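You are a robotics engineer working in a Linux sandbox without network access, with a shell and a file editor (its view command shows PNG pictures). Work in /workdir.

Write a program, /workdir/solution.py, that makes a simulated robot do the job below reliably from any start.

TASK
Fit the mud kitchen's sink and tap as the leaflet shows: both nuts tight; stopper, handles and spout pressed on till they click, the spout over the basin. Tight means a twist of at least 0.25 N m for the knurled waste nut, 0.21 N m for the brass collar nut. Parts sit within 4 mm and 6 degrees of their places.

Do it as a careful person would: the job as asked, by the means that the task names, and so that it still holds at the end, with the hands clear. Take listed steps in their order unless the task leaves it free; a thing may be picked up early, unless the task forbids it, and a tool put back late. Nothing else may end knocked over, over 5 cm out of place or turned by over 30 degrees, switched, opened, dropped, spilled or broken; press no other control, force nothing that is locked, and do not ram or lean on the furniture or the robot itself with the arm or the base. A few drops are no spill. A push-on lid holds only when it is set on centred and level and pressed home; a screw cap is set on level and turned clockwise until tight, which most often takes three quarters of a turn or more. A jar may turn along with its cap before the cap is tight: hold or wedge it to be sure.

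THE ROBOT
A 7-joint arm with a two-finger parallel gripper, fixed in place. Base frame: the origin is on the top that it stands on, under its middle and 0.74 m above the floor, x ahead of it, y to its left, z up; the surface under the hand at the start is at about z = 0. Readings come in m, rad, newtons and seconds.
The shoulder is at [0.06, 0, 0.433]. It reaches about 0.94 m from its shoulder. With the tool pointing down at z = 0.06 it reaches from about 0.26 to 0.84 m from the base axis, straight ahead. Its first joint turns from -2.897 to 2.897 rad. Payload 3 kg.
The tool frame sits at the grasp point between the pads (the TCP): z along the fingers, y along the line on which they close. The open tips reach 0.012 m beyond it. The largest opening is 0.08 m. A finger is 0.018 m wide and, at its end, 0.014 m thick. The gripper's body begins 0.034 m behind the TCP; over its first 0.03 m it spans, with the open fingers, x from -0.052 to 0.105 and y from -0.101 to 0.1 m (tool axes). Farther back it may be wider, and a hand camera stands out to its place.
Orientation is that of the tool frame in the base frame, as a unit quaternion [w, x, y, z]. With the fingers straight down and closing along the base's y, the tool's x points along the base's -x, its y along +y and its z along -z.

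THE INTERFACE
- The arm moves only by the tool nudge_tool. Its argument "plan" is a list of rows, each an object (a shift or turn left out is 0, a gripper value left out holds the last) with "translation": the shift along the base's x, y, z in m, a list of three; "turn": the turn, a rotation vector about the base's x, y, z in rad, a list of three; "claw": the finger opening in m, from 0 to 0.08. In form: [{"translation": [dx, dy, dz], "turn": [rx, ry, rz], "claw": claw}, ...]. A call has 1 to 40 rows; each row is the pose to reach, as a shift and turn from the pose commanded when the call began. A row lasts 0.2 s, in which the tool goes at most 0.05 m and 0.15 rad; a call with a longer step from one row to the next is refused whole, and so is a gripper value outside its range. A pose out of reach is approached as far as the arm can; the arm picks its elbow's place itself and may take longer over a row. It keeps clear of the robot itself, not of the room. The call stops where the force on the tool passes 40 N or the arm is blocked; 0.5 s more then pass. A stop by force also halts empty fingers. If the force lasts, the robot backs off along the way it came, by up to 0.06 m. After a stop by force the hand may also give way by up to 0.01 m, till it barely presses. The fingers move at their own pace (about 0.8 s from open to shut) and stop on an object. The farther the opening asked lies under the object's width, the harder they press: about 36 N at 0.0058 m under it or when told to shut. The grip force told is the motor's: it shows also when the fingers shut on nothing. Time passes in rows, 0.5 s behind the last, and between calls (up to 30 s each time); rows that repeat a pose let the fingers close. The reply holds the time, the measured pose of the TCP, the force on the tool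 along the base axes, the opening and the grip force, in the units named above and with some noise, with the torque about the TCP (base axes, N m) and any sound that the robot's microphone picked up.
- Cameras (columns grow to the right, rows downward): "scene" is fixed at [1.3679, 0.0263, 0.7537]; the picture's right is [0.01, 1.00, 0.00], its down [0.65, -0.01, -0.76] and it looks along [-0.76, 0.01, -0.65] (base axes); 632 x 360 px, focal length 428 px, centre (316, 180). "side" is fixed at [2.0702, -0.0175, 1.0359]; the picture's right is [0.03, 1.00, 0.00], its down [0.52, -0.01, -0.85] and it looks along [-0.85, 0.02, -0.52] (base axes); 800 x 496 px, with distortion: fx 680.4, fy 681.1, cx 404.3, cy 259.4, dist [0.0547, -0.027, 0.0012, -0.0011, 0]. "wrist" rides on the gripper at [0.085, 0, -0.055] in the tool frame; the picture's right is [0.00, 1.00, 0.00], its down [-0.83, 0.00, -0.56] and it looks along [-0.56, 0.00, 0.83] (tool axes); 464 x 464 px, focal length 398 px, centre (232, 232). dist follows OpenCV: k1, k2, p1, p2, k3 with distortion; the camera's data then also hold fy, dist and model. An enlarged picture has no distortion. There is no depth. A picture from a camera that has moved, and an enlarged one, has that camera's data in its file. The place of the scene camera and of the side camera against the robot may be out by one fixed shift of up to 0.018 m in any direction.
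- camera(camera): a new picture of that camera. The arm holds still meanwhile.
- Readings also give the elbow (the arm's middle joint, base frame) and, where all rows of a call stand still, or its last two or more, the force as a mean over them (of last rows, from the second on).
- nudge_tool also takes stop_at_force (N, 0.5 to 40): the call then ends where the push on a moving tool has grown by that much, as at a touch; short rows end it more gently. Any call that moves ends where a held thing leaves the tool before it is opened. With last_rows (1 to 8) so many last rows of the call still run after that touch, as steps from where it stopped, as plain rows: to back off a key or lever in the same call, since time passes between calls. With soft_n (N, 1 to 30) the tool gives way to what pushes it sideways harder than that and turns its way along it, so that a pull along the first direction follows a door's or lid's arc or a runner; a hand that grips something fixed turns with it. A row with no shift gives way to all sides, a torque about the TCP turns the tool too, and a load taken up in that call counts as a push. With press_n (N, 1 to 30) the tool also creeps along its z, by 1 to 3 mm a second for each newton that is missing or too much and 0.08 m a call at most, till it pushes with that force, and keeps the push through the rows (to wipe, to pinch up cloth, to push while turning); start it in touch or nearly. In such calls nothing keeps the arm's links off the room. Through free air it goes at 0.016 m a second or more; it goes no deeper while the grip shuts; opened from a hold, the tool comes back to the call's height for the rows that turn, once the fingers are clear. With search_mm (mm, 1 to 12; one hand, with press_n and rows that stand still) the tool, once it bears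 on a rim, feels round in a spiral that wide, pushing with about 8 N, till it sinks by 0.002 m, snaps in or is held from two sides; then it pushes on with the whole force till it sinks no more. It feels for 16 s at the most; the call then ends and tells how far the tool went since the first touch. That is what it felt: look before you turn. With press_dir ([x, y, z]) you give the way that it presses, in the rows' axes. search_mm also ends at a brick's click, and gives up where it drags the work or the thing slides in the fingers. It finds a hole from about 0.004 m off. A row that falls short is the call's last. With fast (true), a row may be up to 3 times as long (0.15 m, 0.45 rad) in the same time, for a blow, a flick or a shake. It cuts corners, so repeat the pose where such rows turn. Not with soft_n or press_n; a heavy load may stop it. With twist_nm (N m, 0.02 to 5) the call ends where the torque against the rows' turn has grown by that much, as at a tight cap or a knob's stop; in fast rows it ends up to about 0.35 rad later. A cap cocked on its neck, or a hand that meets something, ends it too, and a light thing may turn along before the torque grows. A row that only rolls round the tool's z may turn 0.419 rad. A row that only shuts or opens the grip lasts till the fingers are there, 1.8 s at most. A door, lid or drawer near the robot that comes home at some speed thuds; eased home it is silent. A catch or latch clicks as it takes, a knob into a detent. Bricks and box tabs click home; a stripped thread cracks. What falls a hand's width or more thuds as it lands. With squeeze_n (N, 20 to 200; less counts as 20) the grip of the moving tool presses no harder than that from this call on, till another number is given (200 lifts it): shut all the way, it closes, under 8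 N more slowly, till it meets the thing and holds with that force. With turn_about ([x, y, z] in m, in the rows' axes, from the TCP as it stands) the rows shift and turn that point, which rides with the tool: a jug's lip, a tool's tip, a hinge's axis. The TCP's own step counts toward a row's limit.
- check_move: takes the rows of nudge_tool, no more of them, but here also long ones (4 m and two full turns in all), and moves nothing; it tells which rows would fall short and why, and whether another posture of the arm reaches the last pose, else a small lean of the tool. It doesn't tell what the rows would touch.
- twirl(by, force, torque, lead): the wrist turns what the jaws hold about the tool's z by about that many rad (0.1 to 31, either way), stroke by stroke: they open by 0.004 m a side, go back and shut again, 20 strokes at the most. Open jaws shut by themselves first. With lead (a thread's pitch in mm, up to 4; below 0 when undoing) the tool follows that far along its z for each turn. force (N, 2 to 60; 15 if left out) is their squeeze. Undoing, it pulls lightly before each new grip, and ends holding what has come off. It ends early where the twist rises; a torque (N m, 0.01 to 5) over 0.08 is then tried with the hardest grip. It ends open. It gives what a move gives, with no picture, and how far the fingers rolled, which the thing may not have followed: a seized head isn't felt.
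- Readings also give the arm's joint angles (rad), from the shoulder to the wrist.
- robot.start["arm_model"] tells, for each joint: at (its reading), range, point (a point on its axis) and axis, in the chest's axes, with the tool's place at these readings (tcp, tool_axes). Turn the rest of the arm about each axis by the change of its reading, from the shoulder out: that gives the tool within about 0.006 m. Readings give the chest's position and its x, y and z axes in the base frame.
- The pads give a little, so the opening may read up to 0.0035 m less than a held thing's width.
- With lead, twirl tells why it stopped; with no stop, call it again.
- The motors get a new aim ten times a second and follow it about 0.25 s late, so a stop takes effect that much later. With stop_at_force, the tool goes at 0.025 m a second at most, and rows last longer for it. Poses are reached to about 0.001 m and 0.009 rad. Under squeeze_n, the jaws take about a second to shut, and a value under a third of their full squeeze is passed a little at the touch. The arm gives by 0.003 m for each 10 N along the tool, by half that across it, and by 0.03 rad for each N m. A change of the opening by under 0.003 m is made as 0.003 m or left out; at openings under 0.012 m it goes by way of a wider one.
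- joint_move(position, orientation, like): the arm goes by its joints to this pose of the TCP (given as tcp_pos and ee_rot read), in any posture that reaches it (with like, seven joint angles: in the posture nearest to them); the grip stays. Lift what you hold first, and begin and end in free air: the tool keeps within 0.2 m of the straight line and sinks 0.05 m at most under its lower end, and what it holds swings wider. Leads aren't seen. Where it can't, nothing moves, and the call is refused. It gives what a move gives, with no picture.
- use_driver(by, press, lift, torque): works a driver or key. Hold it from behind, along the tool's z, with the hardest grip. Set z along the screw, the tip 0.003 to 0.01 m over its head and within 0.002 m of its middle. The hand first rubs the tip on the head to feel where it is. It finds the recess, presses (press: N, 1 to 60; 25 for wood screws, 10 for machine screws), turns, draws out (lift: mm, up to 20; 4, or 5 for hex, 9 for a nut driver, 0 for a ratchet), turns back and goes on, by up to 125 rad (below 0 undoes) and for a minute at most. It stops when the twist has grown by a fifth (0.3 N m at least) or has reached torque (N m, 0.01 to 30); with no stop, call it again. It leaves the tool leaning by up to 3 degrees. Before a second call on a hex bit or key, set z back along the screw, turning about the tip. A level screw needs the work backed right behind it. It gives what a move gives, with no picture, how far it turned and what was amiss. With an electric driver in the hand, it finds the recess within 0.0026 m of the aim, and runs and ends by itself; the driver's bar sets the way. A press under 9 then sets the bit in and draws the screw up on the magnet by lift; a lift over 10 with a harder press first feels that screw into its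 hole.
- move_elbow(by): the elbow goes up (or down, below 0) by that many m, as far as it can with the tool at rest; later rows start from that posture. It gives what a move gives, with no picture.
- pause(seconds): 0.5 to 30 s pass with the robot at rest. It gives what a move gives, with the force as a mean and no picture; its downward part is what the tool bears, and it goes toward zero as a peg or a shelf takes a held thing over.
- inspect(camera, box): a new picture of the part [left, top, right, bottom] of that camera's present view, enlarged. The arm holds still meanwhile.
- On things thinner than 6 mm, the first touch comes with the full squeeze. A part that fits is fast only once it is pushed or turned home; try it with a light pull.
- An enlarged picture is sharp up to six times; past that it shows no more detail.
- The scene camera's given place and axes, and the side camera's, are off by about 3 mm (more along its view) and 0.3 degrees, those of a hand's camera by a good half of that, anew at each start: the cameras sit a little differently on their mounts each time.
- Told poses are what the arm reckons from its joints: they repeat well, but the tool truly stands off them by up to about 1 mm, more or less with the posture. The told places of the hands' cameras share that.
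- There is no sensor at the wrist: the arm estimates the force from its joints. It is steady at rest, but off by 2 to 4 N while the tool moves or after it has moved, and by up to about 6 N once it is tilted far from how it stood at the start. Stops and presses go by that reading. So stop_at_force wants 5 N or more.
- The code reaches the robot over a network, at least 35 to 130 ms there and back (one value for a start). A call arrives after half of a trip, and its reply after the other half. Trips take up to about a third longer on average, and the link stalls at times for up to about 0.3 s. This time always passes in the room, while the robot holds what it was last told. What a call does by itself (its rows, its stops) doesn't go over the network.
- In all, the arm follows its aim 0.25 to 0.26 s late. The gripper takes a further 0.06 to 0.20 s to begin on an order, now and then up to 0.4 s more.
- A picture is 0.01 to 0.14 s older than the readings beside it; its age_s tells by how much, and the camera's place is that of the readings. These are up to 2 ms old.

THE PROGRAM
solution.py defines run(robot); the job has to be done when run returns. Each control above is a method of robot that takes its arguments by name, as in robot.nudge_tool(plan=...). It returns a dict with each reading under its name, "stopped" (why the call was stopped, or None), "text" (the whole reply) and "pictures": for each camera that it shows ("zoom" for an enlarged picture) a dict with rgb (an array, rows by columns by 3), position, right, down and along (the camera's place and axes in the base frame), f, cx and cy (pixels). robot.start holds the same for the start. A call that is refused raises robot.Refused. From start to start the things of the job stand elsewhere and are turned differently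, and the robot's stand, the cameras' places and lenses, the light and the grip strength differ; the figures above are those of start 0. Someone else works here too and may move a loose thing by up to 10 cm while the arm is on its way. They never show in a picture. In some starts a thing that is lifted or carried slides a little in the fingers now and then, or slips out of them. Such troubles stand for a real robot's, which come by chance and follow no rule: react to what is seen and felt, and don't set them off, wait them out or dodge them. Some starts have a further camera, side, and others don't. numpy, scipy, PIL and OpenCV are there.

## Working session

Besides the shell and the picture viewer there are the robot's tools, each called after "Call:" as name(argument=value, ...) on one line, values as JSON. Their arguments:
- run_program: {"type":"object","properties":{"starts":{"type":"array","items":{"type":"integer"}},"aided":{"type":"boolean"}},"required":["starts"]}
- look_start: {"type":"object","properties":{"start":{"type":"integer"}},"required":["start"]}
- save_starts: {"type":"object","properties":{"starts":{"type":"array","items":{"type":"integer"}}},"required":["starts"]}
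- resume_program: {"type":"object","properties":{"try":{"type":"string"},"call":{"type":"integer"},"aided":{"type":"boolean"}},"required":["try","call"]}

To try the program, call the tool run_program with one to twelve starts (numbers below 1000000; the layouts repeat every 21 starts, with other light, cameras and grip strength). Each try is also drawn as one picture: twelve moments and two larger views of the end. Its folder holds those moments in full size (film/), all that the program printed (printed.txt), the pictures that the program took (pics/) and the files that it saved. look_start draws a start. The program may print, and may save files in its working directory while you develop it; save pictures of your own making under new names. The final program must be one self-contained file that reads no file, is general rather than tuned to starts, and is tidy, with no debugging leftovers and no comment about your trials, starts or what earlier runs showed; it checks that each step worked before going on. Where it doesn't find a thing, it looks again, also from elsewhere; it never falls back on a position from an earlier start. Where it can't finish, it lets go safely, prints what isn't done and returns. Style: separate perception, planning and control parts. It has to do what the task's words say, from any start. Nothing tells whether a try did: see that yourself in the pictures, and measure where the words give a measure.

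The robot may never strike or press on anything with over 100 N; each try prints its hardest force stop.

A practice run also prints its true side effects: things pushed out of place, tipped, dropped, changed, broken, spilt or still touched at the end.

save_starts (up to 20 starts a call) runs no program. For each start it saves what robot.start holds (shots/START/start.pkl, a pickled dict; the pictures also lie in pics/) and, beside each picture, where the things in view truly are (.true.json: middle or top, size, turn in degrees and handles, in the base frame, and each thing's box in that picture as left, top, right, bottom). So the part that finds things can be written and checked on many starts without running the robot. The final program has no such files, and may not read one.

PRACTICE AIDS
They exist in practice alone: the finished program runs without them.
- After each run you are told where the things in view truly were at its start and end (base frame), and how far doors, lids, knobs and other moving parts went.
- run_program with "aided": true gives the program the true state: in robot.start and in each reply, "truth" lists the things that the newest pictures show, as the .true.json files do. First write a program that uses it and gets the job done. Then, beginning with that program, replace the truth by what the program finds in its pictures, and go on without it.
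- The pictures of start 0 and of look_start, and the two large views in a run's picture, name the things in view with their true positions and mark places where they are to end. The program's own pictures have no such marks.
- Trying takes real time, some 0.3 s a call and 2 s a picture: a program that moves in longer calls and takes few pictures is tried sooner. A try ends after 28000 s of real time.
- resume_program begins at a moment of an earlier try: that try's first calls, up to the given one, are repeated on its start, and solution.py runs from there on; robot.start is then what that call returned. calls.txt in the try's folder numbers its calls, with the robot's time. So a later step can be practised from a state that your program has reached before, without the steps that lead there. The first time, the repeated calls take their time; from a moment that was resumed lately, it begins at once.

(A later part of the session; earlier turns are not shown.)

Call:
run_program(starts=[69,70,71,72,73,74,75,76,77,78,79,80])

```text
start 69: the program ran to its end; ended at 1044 s after 472 calls; force stops 0; side effects: none; picture: runs/085_start69/film.png
truly, at the start (base frame, m): small steel basin middle [0.474, -0.654, 0.031], turned 86.0 degrees; red waste seal middle [0.289, -0.59, 0.018], turned 98.0 degrees; black tap gasket middle [0.292, -0.055, 0.023], turned 82.0 degrees; chrome tap bridge middle [0.396, 0.01, 0.01], turned 95.0 degrees; knurled waste nut middle [0.259, -0.696, 0.009], turned 88.0 degrees; black sink stopper middle [0.333, -0.673, 0.015], turned 124.0 degrees; brass collar nut middle [0.517, -0.129, 0.007], turned 101.0 degrees; red tap handle middle [0.483, -0.052, 0.013], turned 47.0 degrees; blue tap handle middle [0.524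, 0.028, 0.013], turned 120.0 degrees; swan neck spout middle [0.252, 0.01, 0.069], turned -8.0 degrees
truly, at the end (base frame, m): small steel basin middle [0.435, -0.35, 0.067], turned 127.0 degrees; red waste seal middle [0.434, -0.35, 0.041], turned 117.0 degrees; black tap gasket middle [0.298, -0.35, 0.097], turned -90.0 degrees; chrome tap bridge middle [0.298, -0.35, 0.109], turned 90.0 degrees; knurled waste nut middle [0.434, -0.35, 0.052], turned -32.0 degrees; black sink stopper middle [0.434, -0.35, 0.069], turned -167.0 degrees; brass collar nut middle [0.298, -0.35, 0.126], turned 3.0 degrees; red tap handle middle [0.298, -0.408, 0.135], turned 1.0 degrees; blue tap handle middle [0.298, -0.292, 0.135], turned 0.0 degrees; swan neck spout middle [0.339, -0.35, 0.193], turned 90.0 degrees; leaflet middle [0.065, -0.417, 0.133], turned 100.0 degrees; tap parts board middle [0.274, -0.032, 0.015], turned 82.0 degrees
the basin does not go onto its seat; trying again
the basin is fitted
the seal is fitted
the waste nut is no longer where it was; trying again
the waste nut is fitted
the stopper is fitted
the gasket is fitted
the bridge is fitted
the collar nut is fitted
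the red handle is fitted
the blue handle is fitted
the spout is fitted

start 70: the program ran to its end; ended at 1021 s after 426 calls; force stops 0; side effects: none; picture: runs/085_start70/film.png
truly, at the start (base frame, m): small steel basin middle [0.792, -0.162, 0.031], turned 151.0 degrees; red waste seal middle [0.646, -0.246, 0.018], turned 130.0 degrees; black tap gasket middle [0.271, 0.175, 0.023], turned 134.0 degrees; chrome tap bridge middle [0.32, 0.258, 0.01], turned 119.0 degrees; knurled waste nut middle [0.621, -0.359, 0.009], turned 146.0 degrees; black sink stopper middle [0.672, -0.403, 0.015], turned 102.0 degrees; brass collar nut middle [0.422, 0.297, 0.007], turned 152.0 degrees; red tap handle middle [0.371, 0.336, 0.013], turned 115.0 degrees; blue tap handle middle [0.269, 0.398, 0.013], turned 157.0 degrees; swan neck spout middle [0.195, 0.183, 0.069], turned 44.0 degrees; leaflet middle [0.33, -0.236, 0.133], turned 120.0 degrees
truly, at the end (base frame, m): small steel basin middle [0.555, 0.06, 0.067], turned -136.0 degrees; red waste seal middle [0.554, 0.059, 0.041], turned 169.0 degrees; black tap gasket middle [0.459, -0.037, 0.097], turned 135.0 degrees; chrome tap bridge middle [0.458, -0.037, 0.109], turned 135.0 degrees; knurled waste nut middle [0.554, 0.059, 0.052], turned -143.0 degrees; black sink stopper middle [0.554, 0.059, 0.069], turned 123.0 degrees; brass collar nut middle [0.458, -0.037, 0.126], turned -12.0 degrees; red tap handle middle [0.499, -0.078, 0.135], turned 45.0 degrees; blue tap handle middle [0.417, 0.004, 0.135], turned 45.0 degrees; swan neck spout middle [0.487, -0.007, 0.193], turned 135.0 degrees; leaflet middle [0.33, -0.236, 0.133], turned 120.0 degrees; tap parts board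 middle [0.242, 0.175, 0.015], turned 134.0 degrees
the basin is fitted
the seal is fitted
the waste nut is fitted
the stopper is fitted
the gasket is fitted
the bridge is fitted
the collar nut is fitted
the red handle is fitted
the blue handle is fitted
the spout is fitted

start 71: the program ran to its end; ended at 1310 s after 581 calls; force stops 1, the hardest at 40 N; side effects: sk red on the floor; picture: runs/085_start71/film.png
truly, at the start (base frame, m): small steel basin middle [0.763, 0.454, 0.031], turned 166.0 degrees; red waste seal middle [0.692, 0.283, 0.018], turned 179.0 degrees; black tap gasket middle [0.097, 0.321, 0.023], turned -179.0 degrees; chrome tap bridge middle [0.081, 0.4, 0.01], turned 178.0 degrees; knurled waste nut middle [0.787, 0.27, 0.009], turned 174.0 degrees; black sink stopper middle [0.777, 0.169, 0.015], turned -147.0 degrees; brass collar nut middle [0.21, 0.395, 0.007], turned -179.0 degrees; red tap handle middle [0.159, 0.487, 0.013], turned 152.0 degrees; blue tap handle middle [0.007, 0.498, 0.013], turned -146.0 degrees; swan neck spout middle [0.039, 0.271, 0.069], turned 91.0 degrees; tap parts board middle [0.078, 0.3, 0.015], turned -179.0 degrees
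truly, at the end (base frame, m): small steel basin middle [0.45, 0.435, 0.067], turned -126.0 degrees; red waste seal middle [0.45, 0.434, 0.041], turned -152.0 degrees; black tap gasket middle [0.451, 0.299, 0.097], turned 180.0 degrees; chrome tap bridge middle [0.449, 0.298, 0.109], turned 180.0 degrees; knurled waste nut middle [0.45, 0.434, 0.052], turned -137.0 degrees; black sink stopper middle [0.45, 0.434, 0.069], turned -162.0 degrees; brass collar nut middle [0.45, 0.298, 0.126], turned 158.0 degrees; red tap handle middle [-0.544, 1.347, -0.727], turned 111.0 degrees; blue tap handle middle [0.007, 0.498, 0.013], turned -146.0 degrees; swan neck spout middle [0.039, 0.271, 0.069], turned 91.0 degrees
the basin is fitted
the seal is fitted
the waste nut is fitted
the stopper is no longer where it was; trying again
the stopper could not be gripped where it lay; trying again
the stopper does not go onto its seat; trying again
the stopper cannot be brought to its seat in this grip; trying again
the stopper is fitted
the gasket is fitted
the bridge is fitted
the collar nut is fitted
a move was stopped: stopped in row 8: the held thing left the tool; the commanded pose is now the measured one; trying again
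the red handle is not in the fingers
a view is left out: a move was stopped: out of reach
a view is left out: a move was stopped: out of reach
the red handle is nowhere to be seen; not done: red handle, blue handle, spout

start 72: the program ran to its end; ended at 1154 s after 514 calls; force stops 0; side effects: none; picture: runs/085_start72/film.png
truly, at the start (base frame, m): small steel basin middle [0.455, -0.648, 0.031], turned 69.0 degrees; red waste seal middle [0.278, -0.625, 0.018], turned 85.0 degrees; black tap gasket middle [0.3, -0.027, 0.023], turned 74.0 degrees; chrome tap bridge middle [0.414, -0.081, 0.01], turned 79.0 degrees; knurled waste nut middle [0.245, -0.708, 0.009], turned 86.0 degrees; black sink stopper middle [0.301, -0.777, 0.015], turned 90.0 degrees; brass collar nut middle [0.528, -0.109, 0.007], turned 110.0 degrees; red tap handle middle [0.512, -0.027, 0.013], turned 64.0 degrees; blue tap handle middle [0.445, 0.057, 0.013], turned 149.0 degrees; swan neck spout middle [0.269, 0.044, 0.069], turned -16.0 degrees; leaflet middle [0.06, -0.384, 0.133], turned 77.0 degrees; ribbed seal rest middle [0.278, -0.625, 0.008], turned 85.0 degrees
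truly, at the end (base frame, m): small steel basin middle [0.434, -0.348, 0.067], turned 114.0 degrees; red waste seal middle [0.434, -0.35, 0.041], turned 80.0 degrees; black tap gasket middle [0.298, -0.351, 0.097], turned 90.0 degrees; chrome tap bridge middle [0.297, -0.35, 0.109], turned 90.0 degrees; knurled waste nut middle [0.434, -0.35, 0.052], turned 68.0 degrees; black sink stopper middle [0.434, -0.35, 0.069], turned -21.0 degrees; brass collar nut middle [0.298, -0.35, 0.126], turned -89.0 degrees; red tap handle middle [0.298, -0.408, 0.135], turned 0.0 degrees; blue tap handle middle [0.298, -0.292, 0.135], turned 90.0 degrees; swan neck spout middle [0.339, -0.35, 0.193], turned 91.0 degrees; leaflet middle [0.06, -0.384, 0.133], turned 77.0 degrees
the basin is fitted
the seal is fitted
the waste nut is fitted
the stopper is fitted
a move was stopped: stopped in row 8: the held thing left the tool; the commanded pose is now the measured one; trying again
the gasket is not in the fingers
the gasket could not be gripped where it lay; trying again
the gasket is fitted
the bridge is fitted
the collar nut is fitted
the red handle is fitted
the blue handle is fitted
the spout is fitted

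start 73: the program ran to its end; ended at 1000 s after 433 calls; force stops 0; side effects: none; picture: runs/085_start73/film.png
truly, at the start (base frame, m): small steel basin middle [0.784, 0.43, 0.031], turned -172.0 degrees; red waste seal middle [0.698, 0.221, 0.018], turned -173.0 degrees; black tap gasket middle [0.23, 0.203, 0.023], turned -141.0 degrees; chrome tap bridge middle [0.145, 0.397, 0.01], turned -164.0 degrees; knurled waste nut middle [0.796, 0.211, 0.009], turned 169.0 degrees; black sink stopper middle [0.784, 0.272, 0.015], turned -180.0 degrees; brass collar nut middle [0.222, 0.553, 0.007], turned -161.0 degrees; red tap handle middle [0.143, 0.522, 0.013], turned 146.0 degrees; blue tap handle middle [0.011, 0.445, 0.013], turned 167.0 degrees; swan neck spout middle [0.215, 0.128, 0.069], turned 129.0 degrees; tap parts board middle [0.228, 0.174, 0.015], turned -141.0 degrees
truly, at the end (base frame, m): small steel basin middle [0.45, 0.433, 0.067], turned -169.0 degrees; red waste seal middle [0.45, 0.434, 0.041], turned -147.0 degrees; black tap gasket middle [0.451, 0.299, 0.097], turned 180.0 degrees; chrome tap bridge middle [0.449, 0.298, 0.109], turned 180.0 degrees; knurled waste nut middle [0.45, 0.434, 0.052], turned -97.0 degrees; black sink stopper middle [0.45, 0.434, 0.069], turned -135.0 degrees; brass collar nut middle [0.45, 0.298, 0.126], turned 6.0 degrees; red tap handle middle [0.508, 0.298, 0.135], turned 90.0 degrees; blue tap handle middle [0.392, 0.298, 0.135], turned 90.0 degrees; swan neck spout middle [0.451, 0.339, 0.193], turned 179.0 degrees; tap parts board middle [0.228, 0.174, 0.015], turned -141.0 degrees
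the basin has moved in the fingers; trying again
the basin is fitted
the seal is fitted
the waste nut is fitted
the stopper is fitted
no way is free; trying again
the gasket is fitted
the bridge is fitted
the collar nut is fitted
the red handle is fitted
the blue handle is fitted
the spout is fitted

start 74: the program ran to its end; ended at 1318 s after 564 calls; force stops 0; side effects: none; picture: runs/085_start74/film.png
truly, at the start (base frame, m): small steel basin middle [0.741, 0.462, 0.031], turned 179.0 degrees; red waste seal middle [0.742, 0.318, 0.018], turned -175.0 degrees; black tap gasket middle [0.138, 0.319, 0.023], turned -178.0 degrees; chrome tap bridge middle [0.086, 0.395, 0.01], turned -173.0 degrees; knurled waste nut middle [0.783, 0.197, 0.009], turned -164.0 degrees; black sink stopper middle [0.856, 0.213, 0.015], turned 179.0 degrees; brass collar nut middle [0.194, 0.553, 0.007], turned -161.0 degrees; red tap handle middle [0.117, 0.476, 0.013], turned 164.0 degrees; blue tap handle middle [-0.01, 0.475, 0.013], turned 176.0 degrees; swan neck spout middle [0.081, 0.268, 0.069], turned 92.0 degrees; tap parts board middle [0.119, 0.298, 0.015], turned -178.0 degrees
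truly, at the end (base frame, m): small steel basin middle [0.451, 0.435, 0.067], turned 67.0 degrees; red waste seal middle [0.45, 0.434, 0.041], turned -168.0 degrees; black tap gasket middle [0.451, 0.298, 0.097], turned -180.0 degrees; chrome tap bridge middle [0.45, 0.298, 0.109], turned 180.0 degrees; knurled waste nut middle [0.45, 0.434, 0.052], turned -132.0 degrees; black sink stopper middle [0.45, 0.434, 0.069], turned 66.0 degrees; brass collar nut middle [0.45, 0.298, 0.126], turned -10.0 degrees; red tap handle middle [0.508, 0.298, 0.135], turned 90.0 degrees; blue tap handle middle [0.392, 0.298, 0.135], turned 90.0 degrees; swan neck spout middle [0.449, 0.339, 0.193], turned -179.0 degrees; leaflet middle [0.415, 0.078, 0.133], turned 177.0 degrees
a move was stopped: stopped in row 12: the held thing left the tool; the commanded pose is now the measured one; trying again
the basin is not in the fingers
the basin is fitted
the seal is no longer where it was; trying again
the seal is fitted
a move was stopped: stopped in row 4: the held thing left the tool; the commanded pose is now the measured one; trying again
the waste nut is not in the fingers
the waste nut is fitted
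the stopper is fitted
the gasket is fitted
the bridge is fitted
the collar nut is fitted
the red handle is fitted
the blue handle is fitted
the spout is fitted

start 75: the program ran to its end; ended at 986 s after 444 calls; force stops 1, the hardest at 40 N; side effects: none; picture: runs/085_start75/film.png
truly, at the start (base frame, m): small steel basin middle [0.767, 0.463, 0.031], turned 166.0 degrees; red waste seal middle [0.661, 0.203, 0.018], turned 179.0 degrees; black tap gasket middle [0.096, 0.305, 0.023], turned 176.0 degrees; chrome tap bridge middle [0.095, 0.399, 0.01], turned -175.0 degrees; knurled waste nut middle [0.794, 0.271, 0.009], turned 157.0 degrees; black sink stopper middle [0.802, 0.164, 0.015], turned -173.0 degrees; brass collar nut middle [0.196, 0.556, 0.007], turned -150.0 degrees; red tap handle middle [0.22, 0.472, 0.013], turned 146.0 degrees; blue tap handle middle [0.011, 0.513, 0.013], turned -134.0 degrees; swan neck spout middle [0.034, 0.26, 0.069], turned 86.0 degrees; tap parts board middle [0.075, 0.285, 0.015], turned 176.0 degrees
truly, at the end (base frame, m): small steel basin middle [0.451, 0.434, 0.067], turned -124.0 degrees; red waste seal middle [0.45, 0.434, 0.041], turned 180.0 degrees; black tap gasket middle [0.451, 0.298, 0.097], turned -180.0 degrees; chrome tap bridge middle [0.45, 0.298, 0.109], turned 180.0 degrees; knurled waste nut middle [0.45, 0.434, 0.052], turned 157.0 degrees; black sink stopper middle [0.45, 0.434, 0.069], turned -82.0 degrees; brass collar nut middle [0.45, 0.298, 0.126], turned 82.0 degrees; red tap handle middle [0.508, 0.298, 0.135], turned 90.0 degrees; blue tap handle middle [0.392, 0.298, 0.135], turned -180.0 degrees; swan neck spout middle [0.45, 0.339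, 0.193], turned -180.0 degrees; leaflet middle [0.415, 0.017, 0.133], turned -174.0 degrees
the basin is fitted
the seal is fitted
the waste nut is not tight; trying again
the waste nut is fitted
the stopper is fitted
the gasket is fitted
the bridge is fitted
the collar nut is fitted
the red handle is fitted
the blue handle is fitted
the spout is fitted

start 76: the program ran to its end; ended at 1021 s after 448 calls; force stops 0; side effects: none; picture: runs/085_start76/film.png
truly, at the start (base frame, m): small steel basin middle [0.745, 0.461, 0.031], turned 158.0 degrees; red waste seal middle [0.689, 0.212, 0.018], turned -148.0 degrees; black tap gasket middle [0.158, 0.32, 0.023], turned 172.0 degrees; chrome tap bridge middle [0.127, 0.412, 0.01], turned -179.0 degrees; knurled waste nut middle [0.785, 0.189, 0.009], turned 162.0 degrees; black sink stopper middle [0.853, 0.192, 0.015], turned -176.0 degrees; brass collar nut middle [0.231, 0.472, 0.007], turned -160.0 degrees; red tap handle middle [0.144, 0.521, 0.013], turned 178.0 degrees; blue tap handle middle [0.071, 0.52, 0.013], turned -144.0 degrees; swan neck spout middle [0.092, 0.28, 0.069], turned 82.0 degrees; tap parts board middle [0.135, 0.302, 0.015], turned 172.0 degrees
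truly, at the end (base frame, m): small steel basin middle [0.452, 0.434, 0.067], turned -158.0 degrees; red waste seal middle [0.45, 0.434, 0.041], turned -106.0 degrees; black tap gasket middle [0.451, 0.298, 0.097], turned -180.0 degrees; chrome tap bridge middle [0.451, 0.298, 0.109], turned 180.0 degrees; knurled waste nut middle [0.45, 0.434, 0.052], turned -2.0 degrees; black sink stopper middle [0.45, 0.434, 0.069], turned 72.0 degrees; brass collar nut middle [0.45, 0.298, 0.126], turned 93.0 degrees; red tap handle middle [0.508, 0.298, 0.135], turned -180.0 degrees; blue tap handle middle [0.392, 0.298, 0.135], turned -179.0 degrees; swan neck spout middle [0.45, 0.339, 0.193], turned -180.0 degrees; leaflet middle [0.381, 0.052, 0.133], turned 177.0 degrees; tap parts board middle [0.134, 0.302, 0.015], turned 172.0 degrees
the basin is fitted
the seal is fitted
the waste nut is fitted
the stopper is fitted
the gasket is fitted
the bridge is fitted
the collar nut is fitted
the red handle is fitted
the blue handle is fitted
the spout is fitted

start 77: the program ran to its end; ended at 1037 s after 452 calls; force stops 0; side effects: none; picture: runs/085_start77/film.png
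truly, at the start (base frame, m): small steel basin middle [0.792, 0.426, 0.031], turned 180.0 degrees; red waste seal middle [0.697, 0.281, 0.018], turned 176.0 degrees; black tap gasket middle [0.099, 0.305, 0.023], turned 179.0 degrees; chrome tap bridge middle [0.149, 0.411, 0.01], turned 170.0 degrees; knurled waste nut middle [0.778, 0.197, 0.009], turned 151.0 degrees; black sink stopper middle [0.781, 0.283, 0.015], turned -146.0 degrees; brass collar nut middle [0.232, 0.503, 0.007], turned 172.0 degrees; red tap handle middle [0.158, 0.511, 0.013], turned 151.0 degrees; blue tap handle middle [0.059, 0.489, 0.013], turned -160.0 degrees; swan neck spout middle [0.039, 0.257, 0.069], turned 89.0 degrees; leaflet middle [0.447, 0.048, 0.133], turned -170.0 degrees; ribbed seal rest middle [0.697, 0.281, 0.008], turned 176.0 degrees
truly, at the end (base frame, m): small steel basin middle [0.45, 0.436, 0.067], turned -178.0 degrees; red waste seal middle [0.45, 0.434, 0.041], turned -156.0 degrees; black tap gasket middle [0.45, 0.298, 0.097], turned 180.0 degrees; chrome tap bridge middle [0.45, 0.298, 0.109], turned -180.0 degrees; knurled waste nut middle [0.45, 0.434, 0.052], turned 110.0 degrees; black sink stopper middle [0.45, 0.434, 0.069], turned -101.0 degrees; brass collar nut middle [0.45, 0.298, 0.126], turned 60.0 degrees; red tap handle middle [0.508, 0.298, 0.135], turned 90.0 degrees; blue tap handle middle [0.392, 0.298, 0.135], turned 180.0 degrees; swan neck spout middle [0.45, 0.339, 0.193], turned -180.0 degrees; leaflet middle [0.447, 0.048, 0.133], turned -170.0 degrees
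the basin is no longer where it was; trying again
the basin is fitted
the seal is fitted
the waste nut is fitted
the stopper is fitted
the gasket is fitted
the bridge is fitted
the collar nut is fitted
the red handle is fitted
the blue handle is fitted
the spout is fitted

start 78: the program ran to its end; ended at 1010 s after 436 calls; force stops 0; side effects: none; picture: runs/085_start78/film.png
truly, at the start (base frame, m): small steel basin middle [0.881, -0.267, 0.031], turned 146.0 degrees; red waste seal middle [0.627, -0.355, 0.018], turned 140.0 degrees; black tap gasket middle [0.297, 0.131, 0.023], turned 143.0 degrees; chrome tap bridge middle [0.359, 0.197, 0.01], turned 136.0 degrees; knurled waste nut middle [0.689, -0.424, 0.009], turned 153.0 degrees; black sink stopper middle [0.71, -0.333, 0.015], turned 129.0 degrees; brass collar nut middle [0.515, 0.252, 0.007], turned 133.0 degrees; red tap handle middle [0.441, 0.261, 0.013], turned 138.0 degrees; blue tap handle middle [0.298, 0.31, 0.013], turned 149.0 degrees; swan neck spout middle [0.22, 0.127, 0.069], turned 54.0 degrees; leaflet middle [0.33, -0.233, 0.133], turned 132.0 degrees; tap parts board middle [0.268, 0.126, 0.015], turned 143.0 degrees
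truly, at the end (base frame, m): small steel basin middle [0.625, -0.011, 0.067], turned 173.0 degrees; red waste seal middle [0.625, -0.011, 0.041], turned 141.0 degrees; black tap gasket middle [0.529, -0.108, 0.097], turned 135.0 degrees; chrome tap bridge middle [0.529, -0.108, 0.109], turned 135.0 degrees; knurled waste nut middle [0.625, -0.011, 0.052], turned 85.0 degrees; black sink stopper middle [0.625, -0.011, 0.069], turned 129.0 degrees; brass collar nut middle [0.529, -0.107, 0.126], turned -60.0 degrees; red tap handle middle [0.57, -0.148, 0.135], turned 135.0 degrees; blue tap handle middle [0.488, -0.066, 0.135], turned 135.0 degrees; swan neck spout middle [0.558, -0.078, 0.193], turned 136.0 degrees; leaflet middle [0.33, -0.233, 0.133], turned 132.0 degrees
the basin is fitted
the seal is fitted
the waste nut is fitted
the stopper is fitted
the gasket is fitted
the bridge is fitted
the collar nut is fitted
the red handle is fitted
the blue handle is fitted
the spout is fitted

start 79: the program ran to its end; ended at 1077 s after 495 calls; force stops 0; side effects: none; picture: runs/085_start79/film.png
truly, at the start (base frame, m): small steel basin middle [0.436, -0.708, 0.031], turned 102.0 degrees; red waste seal middle [0.276, -0.613, 0.018], turned 86.0 degrees; black tap gasket middle [0.321, -0.051, 0.023], turned 95.0 degrees; chrome tap bridge middle [0.436, 0.002, 0.01], turned 90.0 degrees; knurled waste nut middle [0.201, -0.628, 0.009], turned 79.0 degrees; black sink stopper middle [0.202, -0.727, 0.015], turned 84.0 degrees; brass collar nut middle [0.521, -0.098, 0.007], turned 125.0 degrees; red tap handle middle [0.535, -0.028, 0.013], turned 68.0 degrees; blue tap handle middle [0.505, 0.102, 0.013], turned 120.0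 degrees; swan neck spout middle [0.267, 0.003, 0.069], turned 5.0 degrees; leaflet middle [0.025, -0.44, 0.133], turned 84.0 degrees
truly, at the end (base frame, m): small steel basin middle [0.434, -0.348, 0.067], turned -138.0 degrees; red waste seal middle [0.434, -0.35, 0.041], turned 88.0 degrees; black tap gasket middle [0.298, -0.351, 0.097], turned 90.0 degrees; chrome tap bridge middle [0.297, -0.351, 0.109], turned 90.0 degrees; knurled waste nut middle [0.434, -0.35, 0.052], turned 57.0 degrees; black sink stopper middle [0.434, -0.35, 0.069], turned 130.0 degrees; brass collar nut middle [0.298, -0.35, 0.126], turned -2.0 degrees; red tap handle middle [0.298, -0.408, 0.135], turned 0.0 degrees; blue tap handle middle [0.298, -0.292, 0.135], turned -1.0 degrees; swan neck spout middle [0.339, -0.35, 0.193], turned 90.0 degrees; leaflet middle [0.025, -0.44, 0.133], turned 84.0 degrees; tap parts board middle [0.298, -0.033, 0.015], turned 95.0 degrees
the basin is fitted
the seal is fitted
a move was stopped: stopped in row 5: the held thing left the tool; the commanded pose is now the measured one; trying again
the waste nut is not in the fingers
a move was stopped: stopped in row 4: the held thing left the tool; the commanded pose is now the measured one; trying again
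the waste nut is not in the fingers
the waste nut is fitted
the stopper is fitted
the gasket is fitted
the bridge is fitted
the collar nut is fitted
the red handle is fitted
the blue handle is fitted
the spout is fitted

start 80: the program ran to its end; ended at 1041 s after 455 calls; force stops 1, the hardest at 44 N; side effects: none; picture: runs/085_start80/film.png
truly, at the start (base frame, m): small steel basin middle [0.86, 0.315, 0.031], turned 179.0 degrees; red waste seal middle [0.71, 0.083, 0.018], turned -145.0 degrees; black tap gasket middle [0.303, 0.068, 0.023], turned 167.0 degrees; chrome tap bridge middle [0.211, 0.212, 0.01], turned 153.0 degrees; knurled waste nut middle [0.822, 0.026, 0.009], turned 163.0 degrees; black sink stopper middle [0.803, 0.089, 0.015], turned -173.0 degrees; brass collar nut middle [0.248, 0.408, 0.007], turned 155.0 degrees; red tap handle middle [0.229, 0.317, 0.013], turned 159.0 degrees; blue tap handle middle [0.047, 0.323, 0.013], turned -128.0 degrees; swan neck spout middle [0.234, 0.034, 0.069], turned 78.0 degrees
truly, at the end (base frame, m): small steel basin middle [0.501, 0.286, 0.067], turned 180.0 degrees; red waste seal middle [0.5, 0.284, 0.041], turned -148.0 degrees; black tap gasket middle [0.5, 0.148, 0.097], turned 180.0 degrees; chrome tap bridge middle [0.5, 0.148, 0.109], turned 180.0 degrees; knurled waste nut middle [0.5, 0.284, 0.052], turned -101.0 degrees; black sink stopper middle [0.5, 0.284, 0.069], turned -151.0 degrees; brass collar nut middle [0.5, 0.148, 0.126], turned 78.0 degrees; red tap handle middle [0.558, 0.148, 0.135], turned 90.0 degrees; blue tap handle middle [0.442, 0.148, 0.135], turned 90.0 degrees; swan neck spout middle [0.5, 0.189, 0.193], turned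 180.0 degrees; tap parts board middle [0.278, 0.052, 0.015], turned 168.0 degrees
the basin is fitted
the seal is fitted
the waste nut is fitted
the stopper is fitted
no way is free; trying again
the gasket is fitted
the bridge is fitted
the collar nut is fitted
the red handle is fitted
the blue handle is fitted
the spout is fitted
```

```bash
cd /workdir; for d in $(ls runs | tail -12); do echo "## $d: $(grep -c 'is fitted' runs/$d/printed.txt) fitted"; grep -v "is fitted" runs/$d/printed.txt | cut -c1-160; done
```

```text
## 085_start69: 10 fitted
the basin does not go onto its seat; trying again
the waste nut is no longer where it was; trying again
## 085_start70: 10 fitted
## 085_start71: 7 fitted
the stopper is no longer where it was; trying again
the stopper could not be gripped where it lay; trying again
the stopper does not go onto its seat; trying again
the stopper cannot be brought to its seat in this grip; trying again
a move was stopped: stopped in row 8: the held thing left the tool; the commanded pose is now the measured one; trying again
the red handle is not in the fingers
a view is left out: a move was stopped: out of reach
a view is left out: a move was stopped: out of reach
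the red handle is nowhere to be seen; not done: red handle, blue handle, spout
## 085_start72: 10 fitted
a move was stopped: stopped in row 8: the held thing left the tool; the commanded pose is now the measured one; trying again
the gasket is not in the fingers
the gasket could not be gripped where it lay; trying again
## 085_start73: 10 fitted
the basin has moved in the fingers; trying again
no way is free; trying again
## 085_start74: 10 fitted
a move was stopped: stopped in row 12: the held thing left the tool; the commanded pose is now the measured one; trying again
the basin is not in the fingers
the seal is no longer where it was; trying again
a move was stopped: stopped in row 4: the held thing left the tool; the commanded pose is now the measured one; trying again
the waste nut is not in the fingers
## 085_start75: 10 fitted
the waste nut is not tight; trying again
## 085_start76: 10 fitted
## 085_start77: 10 fitted
the basin is no longer where it was; trying again
## 085_start78: 10 fitted
## 085_start79: 10 fitted
a move was stopped: stopped in row 5: the held thing left the tool; the commanded pose is now the measured one; trying again
the waste nut is not in the fingers
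a move was stopped: stopped in row 4: the held thing left the tool; the commanded pose is now the measured one; trying again
the waste nut is not in the fingers
## 085_start80: 10 fitted
no way is free; trying again
```

```bash
cd /workdir; ls runs/085_start71/film; tail -n +395 runs/085_start71/calls.txt | head -70 | tr '\n' ';'; ls runs/085_start71/pics/*wrist.png | tail -45 | xargs -n1 basename | tr '\n' ' '; grep -n "def route" -A62 src/e_planning.py
```

```text
00_0s.png
01_34s.png
02_90s.png
03_134s.png
04_168s.png
05_244s.png
06_387s.png
07_554s.png
08_696s.png
09_983s.png
10_1168s.png
11_1310s.png
395 819.8 s nudge_tool;396 820.7 s nudge_tool;397 821.5 s nudge_tool;398 824.7 s nudge_tool;399 826.5 s nudge_tool;400 829.1 s nudge_tool;401 830.3 s nudge_tool;402 831.7 s nudge_tool;403 832.8 s pause;404 832.9 s camera;405 836.4 s nudge_tool;406 845.1 s nudge_tool;407 845.9 s nudge_tool;408 847.0 s pause;409 847.1 s camera;410 849.1 s nudge_tool;411 851.5 s nudge_tool;412 852.6 s pause;413 852.7 s camera;414 854.9 s nudge_tool;415 856.6 s nudge_tool;416 857.7 s pause;417 857.8 s camera;418 861.9 s nudge_tool;419 863.6 s joint_move;420 865.1 s nudge_tool;421 866.2 s pause;422 866.3 s camera;423 867.8 s nudge_tool;424 868.8 s nudge_tool;425 870.0 s nudge_tool;426 871.0 s nudge_tool;427 871.8 s nudge_tool;428 873.5 s nudge_tool;429 875.6 s nudge_tool;430 876.4 s nudge_tool;431 892.9 s twirl;432 933.7 s twirl;433 982.9 s twirl;434 1024.3 s twirl;435 1051.3 s twirl;436 1052.8 s nudge_tool;437 1055.4 s nudge_tool;438 1056.3 s nudge_tool;439 1057.3 s nudge_tool;440 1058.4 s pause;441 1058.5 s camera;442 1060.5 s nudge_tool;443 1064.6 s nudge_tool;444 1065.7 s pause;445 1065.8 s camera;446 1067.7 s nudge_tool;447 1070.1 s nudge_tool;448 1071.2 s pause;449 1071.3 s camera;450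 1073.4 s nudge_tool;451 1075.2 s nudge_tool;452 1076.3 s pause;453 1076.5 s camera;454 1079.8 s nudge_tool;455 1082.2 s nudge_tool;456 1083.3 s pause;457 1083.4 s camera;458 1085.7 s nudge_tool;459 1086.8 s pause;460 1086.9 s camera;461 1091.1 s nudge_tool;462 1092.5 s joint_move;463 1093.6 s pause;464 1093.7 s camera;434_wrist.png 447_wrist.png 452_wrist.png 456_wrist.png 460_wrist.png 466_wrist.png 488_wrist.png 492_wrist.png 496_wrist.png 500_wrist.png 504_wrist.png 507_wrist.png 511_wrist.png 514_wrist.png 517_wrist.png 522_wrist.png 526_wrist.png 530_wrist.png 533_wrist.png 537_wrist.png 541_wrist.png 544_wrist.png 549_wrist.png 552_wrist.png 556_wrist.png 561_wrist.png 564_wrist.png 568_wrist.png 572_wrist.png 575_wrist.png 578_wrist.png 581_wrist.png 584_wrist.png 589_wrist.png 593_wrist.png 596_wrist.png 601_wrist.png 604_wrist.png 608_wrist.png 611_wrist.png 615_wrist.png 618_wrist.png 622_wrist.png 627_wrist.png 630_wrist.png 273:    def route(self, start, posture, goal, skin, solids):
274-        """Postures from start to goal, with their clearances, over the lowest way that is free."""
275-        last, slack = self.arm.solve([goal])
276-        if slack[0] < 0:
277-            raise Trouble("a place is out of reach")
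278-        ends = np.vstack([self.arm.solve([start], posture)[0], last])
279-        gaps = self.clearance(ends, skin, solids)
280-        lowest = min(start[2, 3], goal[2, 3])
281-        best = None
282-        for height in [None] + list(np.arange(lowest + 0.03, 0.52, 0.035)):
283-            stations = ends if height is None else [ends[0], *(self.via(end, height) for end in ends), ends[1]]
284-            joints = np.vstack([np.linspace(a, b, 2 + int(np.abs(b - a).max() / 0.03))[:-1]
285-                                for a, b in zip(stations, stations[1:])] + [ends[1]])
286-            points = place(self.arm.forward(joints)[0])
287-            gap = self.clearance(joints, skin, solids)
288-            needed = np.min([g - MM + 0.15 * norm(points - place(end), axis=1)
289-                             for g, end in zip(gaps, (start, goal))], axis=0).clip(max=PATH_CLEARANCE)
290-            spare = (gap - needed).min()
291-            if best is None or spare > best[0]:
292-                best = spare, joints, gap
293-            if spare >= 0:
294-                break
295-        spare, joints, gap = best
296-        if spare < 0 and gap.min() < min(5 * MM, gaps.min() - MM):
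297-            raise Trouble("no way is free")
298-        return joints, gap
299-
300-    def choose(self, options, skin, solids, gap, accept=lambda index: True):
301-        """The index of the best of the options (cost, tool poses) that is in reach, accepted and clear of
302-        the solids by the gap, all the way from its first pose to the others; None if there is none."""
303-        if not options:
304-            return None
305-        counts = np.cumsum([0] + [len(tools) for _, tools in options])
306-        joints, slack = self.arm.solve([tool for _, tools in options for tool in tools])
307-        slack = np.minimum.reduceat(slack, counts[:-1])
308-        twist = np.maximum.reduceat(np.abs(joints[:, 4]), counts[:-1])
309-        costs = np.array([cost for cost, _ in options]) + 2 * ramp(slack, 0.3, 0) ** 2 + 1.5 * ramp(twist, 1.1, 1.7)
310-        best, lowest = None, np.inf
311-        for index in np.argsort(costs):
312-            if slack[index] >= JOINT_SLACK and costs[index] < lowest:
313-                postures = joints[counts[index]:counts[index + 1]]
314-                on_the_way = np.vstack(np.linspace(postures[0], postures, 6 if len(postures) > 1 else 1))
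315-                least = self.clearance(on_the_way, skin, solids).min()
316-                cost = costs[index] + ramp(least, gap + 0.015, gap)
317-                if least >= gap and cost < lowest and self.is_reached(postures, solids) and accept(index):
318-                    best, lowest = index, cost
319-        return best
320-
321-    def effort(self, start, tools):
322-        """A small cost for the way that the joints have to go."""
323-        joints = self.arm.solve([start, *tools])[0]
324-        return 0.1 * np.abs(joints[1:] - joints[0]).max(1)
325-
326-    def nearest(self, start, tools, skin, solids):
327-        """Of like tool poses, the one that suits the arm best."""
328-        options = [(effort, [tool]) for effort, tool in zip(self.effort(start, tools), tools)]
329-        best = self.choose(options, skin, solids, 0)
330-        if best is None:
331-            raise Trouble("a place is out of reach")
332-        return tools[best]
333-
334-    def viewpoint(self, start, mount, target, distance, solids, screens, bearing=None, slant=0.0):
335-        """A tool pose whose camera looks at the target from the distance: if it can, along the
```

View /workdir/runs/085_start71/film.png

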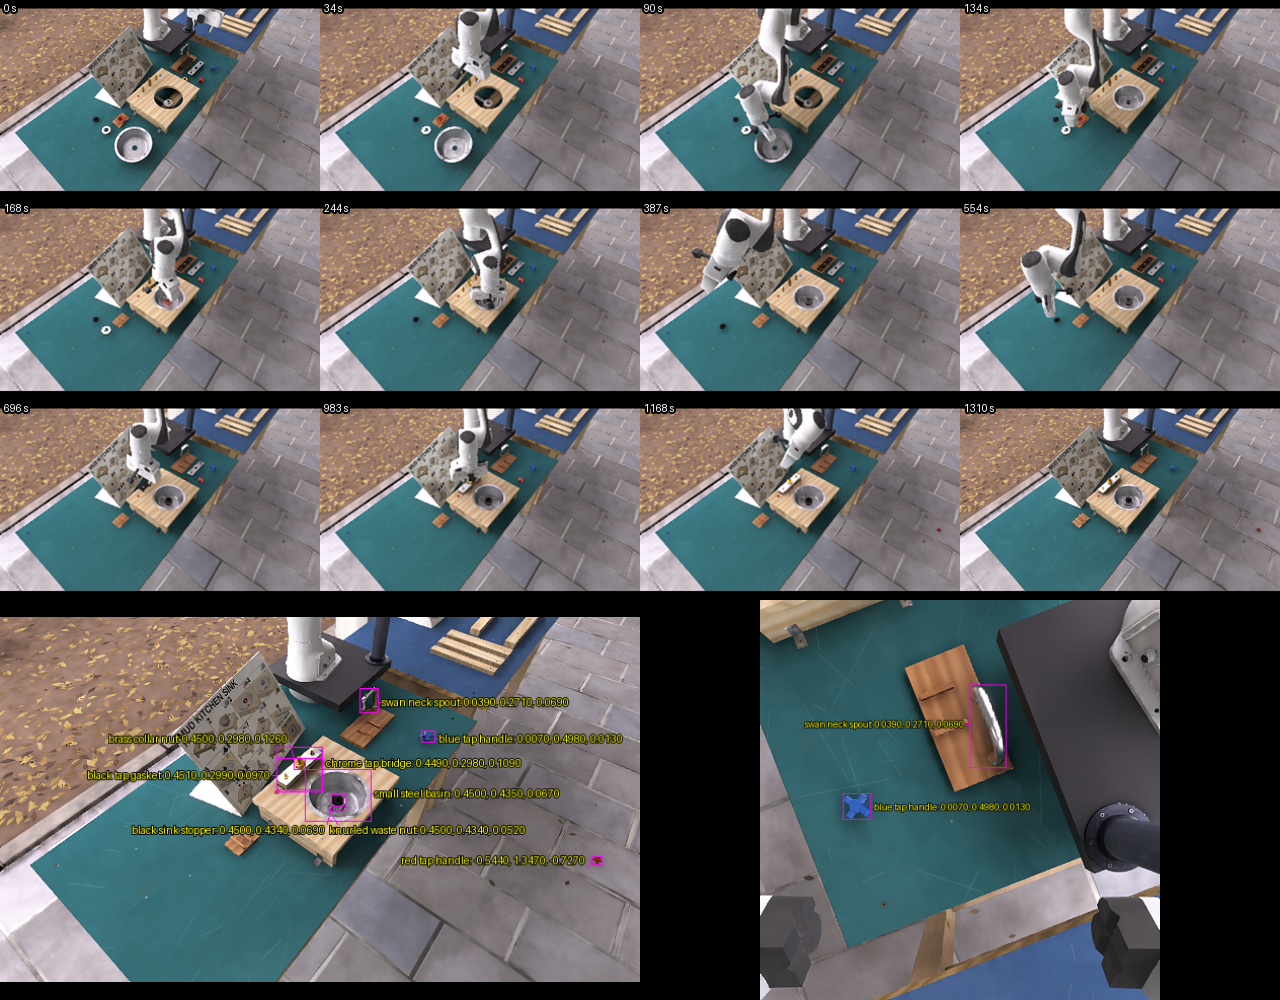

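```bash
cd /workdir && cmp solution.py dev/final.py && echo same && wc -l solution.py && python3 -c "import ast;ast.parse(open('solution.py').read());print('parses')" && grep -n -E "open\(|np\.load|pickle|imread|imwrite|np\.save|truth|import " solution.py | head -30; ls -d */ | head -30
```

```text
same
2210 solution.py
parses
11:import itertools
12:from dataclasses import dataclass, field
13:from functools import cached_property
15:import cv2
16:import numpy as np
17:from scipy.ndimage import gaussian_filter1d
18:from scipy.optimize import least_squares
19:from scipy.spatial.transform import Rotation
dev/
pics/
runs/
shots/
src/
start0/
```

```bash
cd /workdir && grep -n -i -E "trial|start [0-9]|run [0-9]|earlier run|debug|TODO|XXX|showed|practice" solution.py | head -20; echo ---; grep -n "print(" solution.py | head -20; echo ---; sed -n 1,60p solution.py
```

```text
---
1762:                print(f"a view is left out: {trouble}")
2170:                print(f"{trouble}; trying again")
2186:                print(trouble)
2198:                print(trouble)
2207:            print(f"the {to_do.pop(0)} is fitted")
2209:        print(f"{trouble}; not done: {', '.join(to_do)}")
---
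"""Fits the mud kitchen's sink and tap in the order of the leaflet.

Geometry    poses, solids and the shapes of the parts, the worktop and the robot
Perception  finds shapes in the wrist camera's pictures, by colour first and then by edges
Planning    chooses grips, viewpoints and paths that are in reach and clear of things
Control     moves the arm and the fingers and takes the pictures
The job     the steps of the leaflet, each one checked before the next begins

Poses are 4 x 4 matrices; units are metres, radians and newtons unless a name says otherwise.
"""
import itertools
from dataclasses import dataclass, field
from functools import cached_property

import cv2
import numpy as np
from scipy.ndimage import gaussian_filter1d
from scipy.optimize import least_squares
from scipy.spatial.transform import Rotation

# ======================================================================================
# Geometry
# ======================================================================================

MM = 0.001
EX, EY, UP = np.eye(3)
inv = np.linalg.inv
norm = np.linalg.norm


class Trouble(Exception):
    """Something did not go as planned; the step may look afresh and try again."""


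def pose(shift=(0, 0, 0), turn=(0, 0, 0)):
    matrix = np.eye(4)
    matrix[:3, :3] = cv2.Rodrigues(np.array(turn, float))[0]
    matrix[:3, 3] = shift
    return matrix


def poses(changes):
    """A stack of poses from rows of six numbers: a shift and a turn."""
    matrices = np.tile(np.eye(4), (len(changes), 1, 1))
    matrices[:, :3, :3], matrices[:, :3, 3] = Rotation.from_rotvec(changes[:, 3:]).as_matrix(), changes[:, :3]
    return matrices


def level(position, yaw=0.0):
    return pose(position, (0, 0, yaw))


def place(frame):
    return frame[..., :3, 3]


def shifted(frame, shift):
    return pose(shift) @ frame
```

```bash
cd /workdir/runs && for d in 085_start*; do echo "== $d"; cat $d/printed.txt | cut -c1-170; done; ls 085_start80
```

```text
== 085_start69
the basin does not go onto its seat; trying again
the basin is fitted
the seal is fitted
the waste nut is no longer where it was; trying again
the waste nut is fitted
the stopper is fitted
the gasket is fitted
the bridge is fitted
the collar nut is fitted
the red handle is fitted
the blue handle is fitted
the spout is fitted
== 085_start70
the basin is fitted
the seal is fitted
the waste nut is fitted
the stopper is fitted
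the gasket is fitted
the bridge is fitted
the collar nut is fitted
the red handle is fitted
the blue handle is fitted
the spout is fitted
== 085_start71
the basin is fitted
the seal is fitted
the waste nut is fitted
the stopper is no longer where it was; trying again
the stopper could not be gripped where it lay; trying again
the stopper does not go onto its seat; trying again
the stopper cannot be brought to its seat in this grip; trying again
the stopper is fitted
the gasket is fitted
the bridge is fitted
the collar nut is fitted
a move was stopped: stopped in row 8: the held thing left the tool; the commanded pose is now the measured one; trying again
the red handle is not in the fingers
a view is left out: a move was stopped: out of reach
a view is left out: a move was stopped: out of reach
the red handle is nowhere to be seen; not done: red handle, blue handle, spout
== 085_start72
the basin is fitted
the seal is fitted
the waste nut is fitted
the stopper is fitted
a move was stopped: stopped in row 8: the held thing left the tool; the commanded pose is now the measured one; trying again
the gasket is not in the fingers
the gasket could not be gripped where it lay; trying again
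the gasket is fitted
the bridge is fitted
the collar nut is fitted
the red handle is fitted
the blue handle is fitted
the spout is fitted
== 085_start73
the basin has moved in the fingers; trying again
the basin is fitted
the seal is fitted
the waste nut is fitted
the stopper is fitted
no way is free; trying again
the gasket is fitted
the bridge is fitted
the collar nut is fitted
the red handle is fitted
the blue handle is fitted
the spout is fitted
== 085_start74
a move was stopped: stopped in row 12: the held thing left the tool; the commanded pose is now the measured one; trying again
the basin is not in the fingers
the basin is fitted
the seal is no longer where it was; trying again
the seal is fitted
a move was stopped: stopped in row 4: the held thing left the tool; the commanded pose is now the measured one; trying again
the waste nut is not in the fingers
the waste nut is fitted
the stopper is fitted
the gasket is fitted
the bridge is fitted
the collar nut is fitted
the red handle is fitted
the blue handle is fitted
the spout is fitted
== 085_start75
the basin is fitted
the seal is fitted
the waste nut is not tight; trying again
the waste nut is fitted
the stopper is fitted
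the gasket is fitted
the bridge is fitted
the collar nut is fitted
the red handle is fitted
the blue handle is fitted
the spout is fitted
== 085_start76
the basin is fitted
the seal is fitted
the waste nut is fitted
the stopper is fitted
the gasket is fitted
the bridge is fitted
the collar nut is fitted
the red handle is fitted
the blue handle is fitted
the spout is fitted
== 085_start77
the basin is no longer where it was; trying again
the basin is fitted
the seal is fitted
the waste nut is fitted
the stopper is fitted
the gasket is fitted
the bridge is fitted
the collar nut is fitted
the red handle is fitted
the blue handle is fitted
the spout is fitted
== 085_start78
the basin is fitted
the seal is fitted
the waste nut is fitted
the stopper is fitted
the gasket is fitted
the bridge is fitted
the collar nut is fitted
the red handle is fitted
the blue handle is fitted
the spout is fitted
== 085_start79
the basin is fitted
the seal is fitted
a move was stopped: stopped in row 5: the held thing left the tool; the commanded pose is now the measured one; trying again
the waste nut is not in the fingers
a move was stopped: stopped in row 4: the held thing left the tool; the commanded pose is now the measured one; trying again
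the waste nut is not in the fingers
the waste nut is fitted
the stopper is fitted
the gasket is fitted
the bridge is fitted
the collar nut is fitted
the red handle is fitted
the blue handle is fitted
the spout is fitted
== 085_start80
the basin is fitted
the seal is fitted
the waste nut is fitted
the stopper is fitted
no way is free; trying again
the gasket is fitted
the bridge is fitted
the collar nut is fitted
the red handle is fitted
the blue handle is fitted
the spout is fitted
calls.txt
film
film.png
pics
printed.txt
solution.py
```

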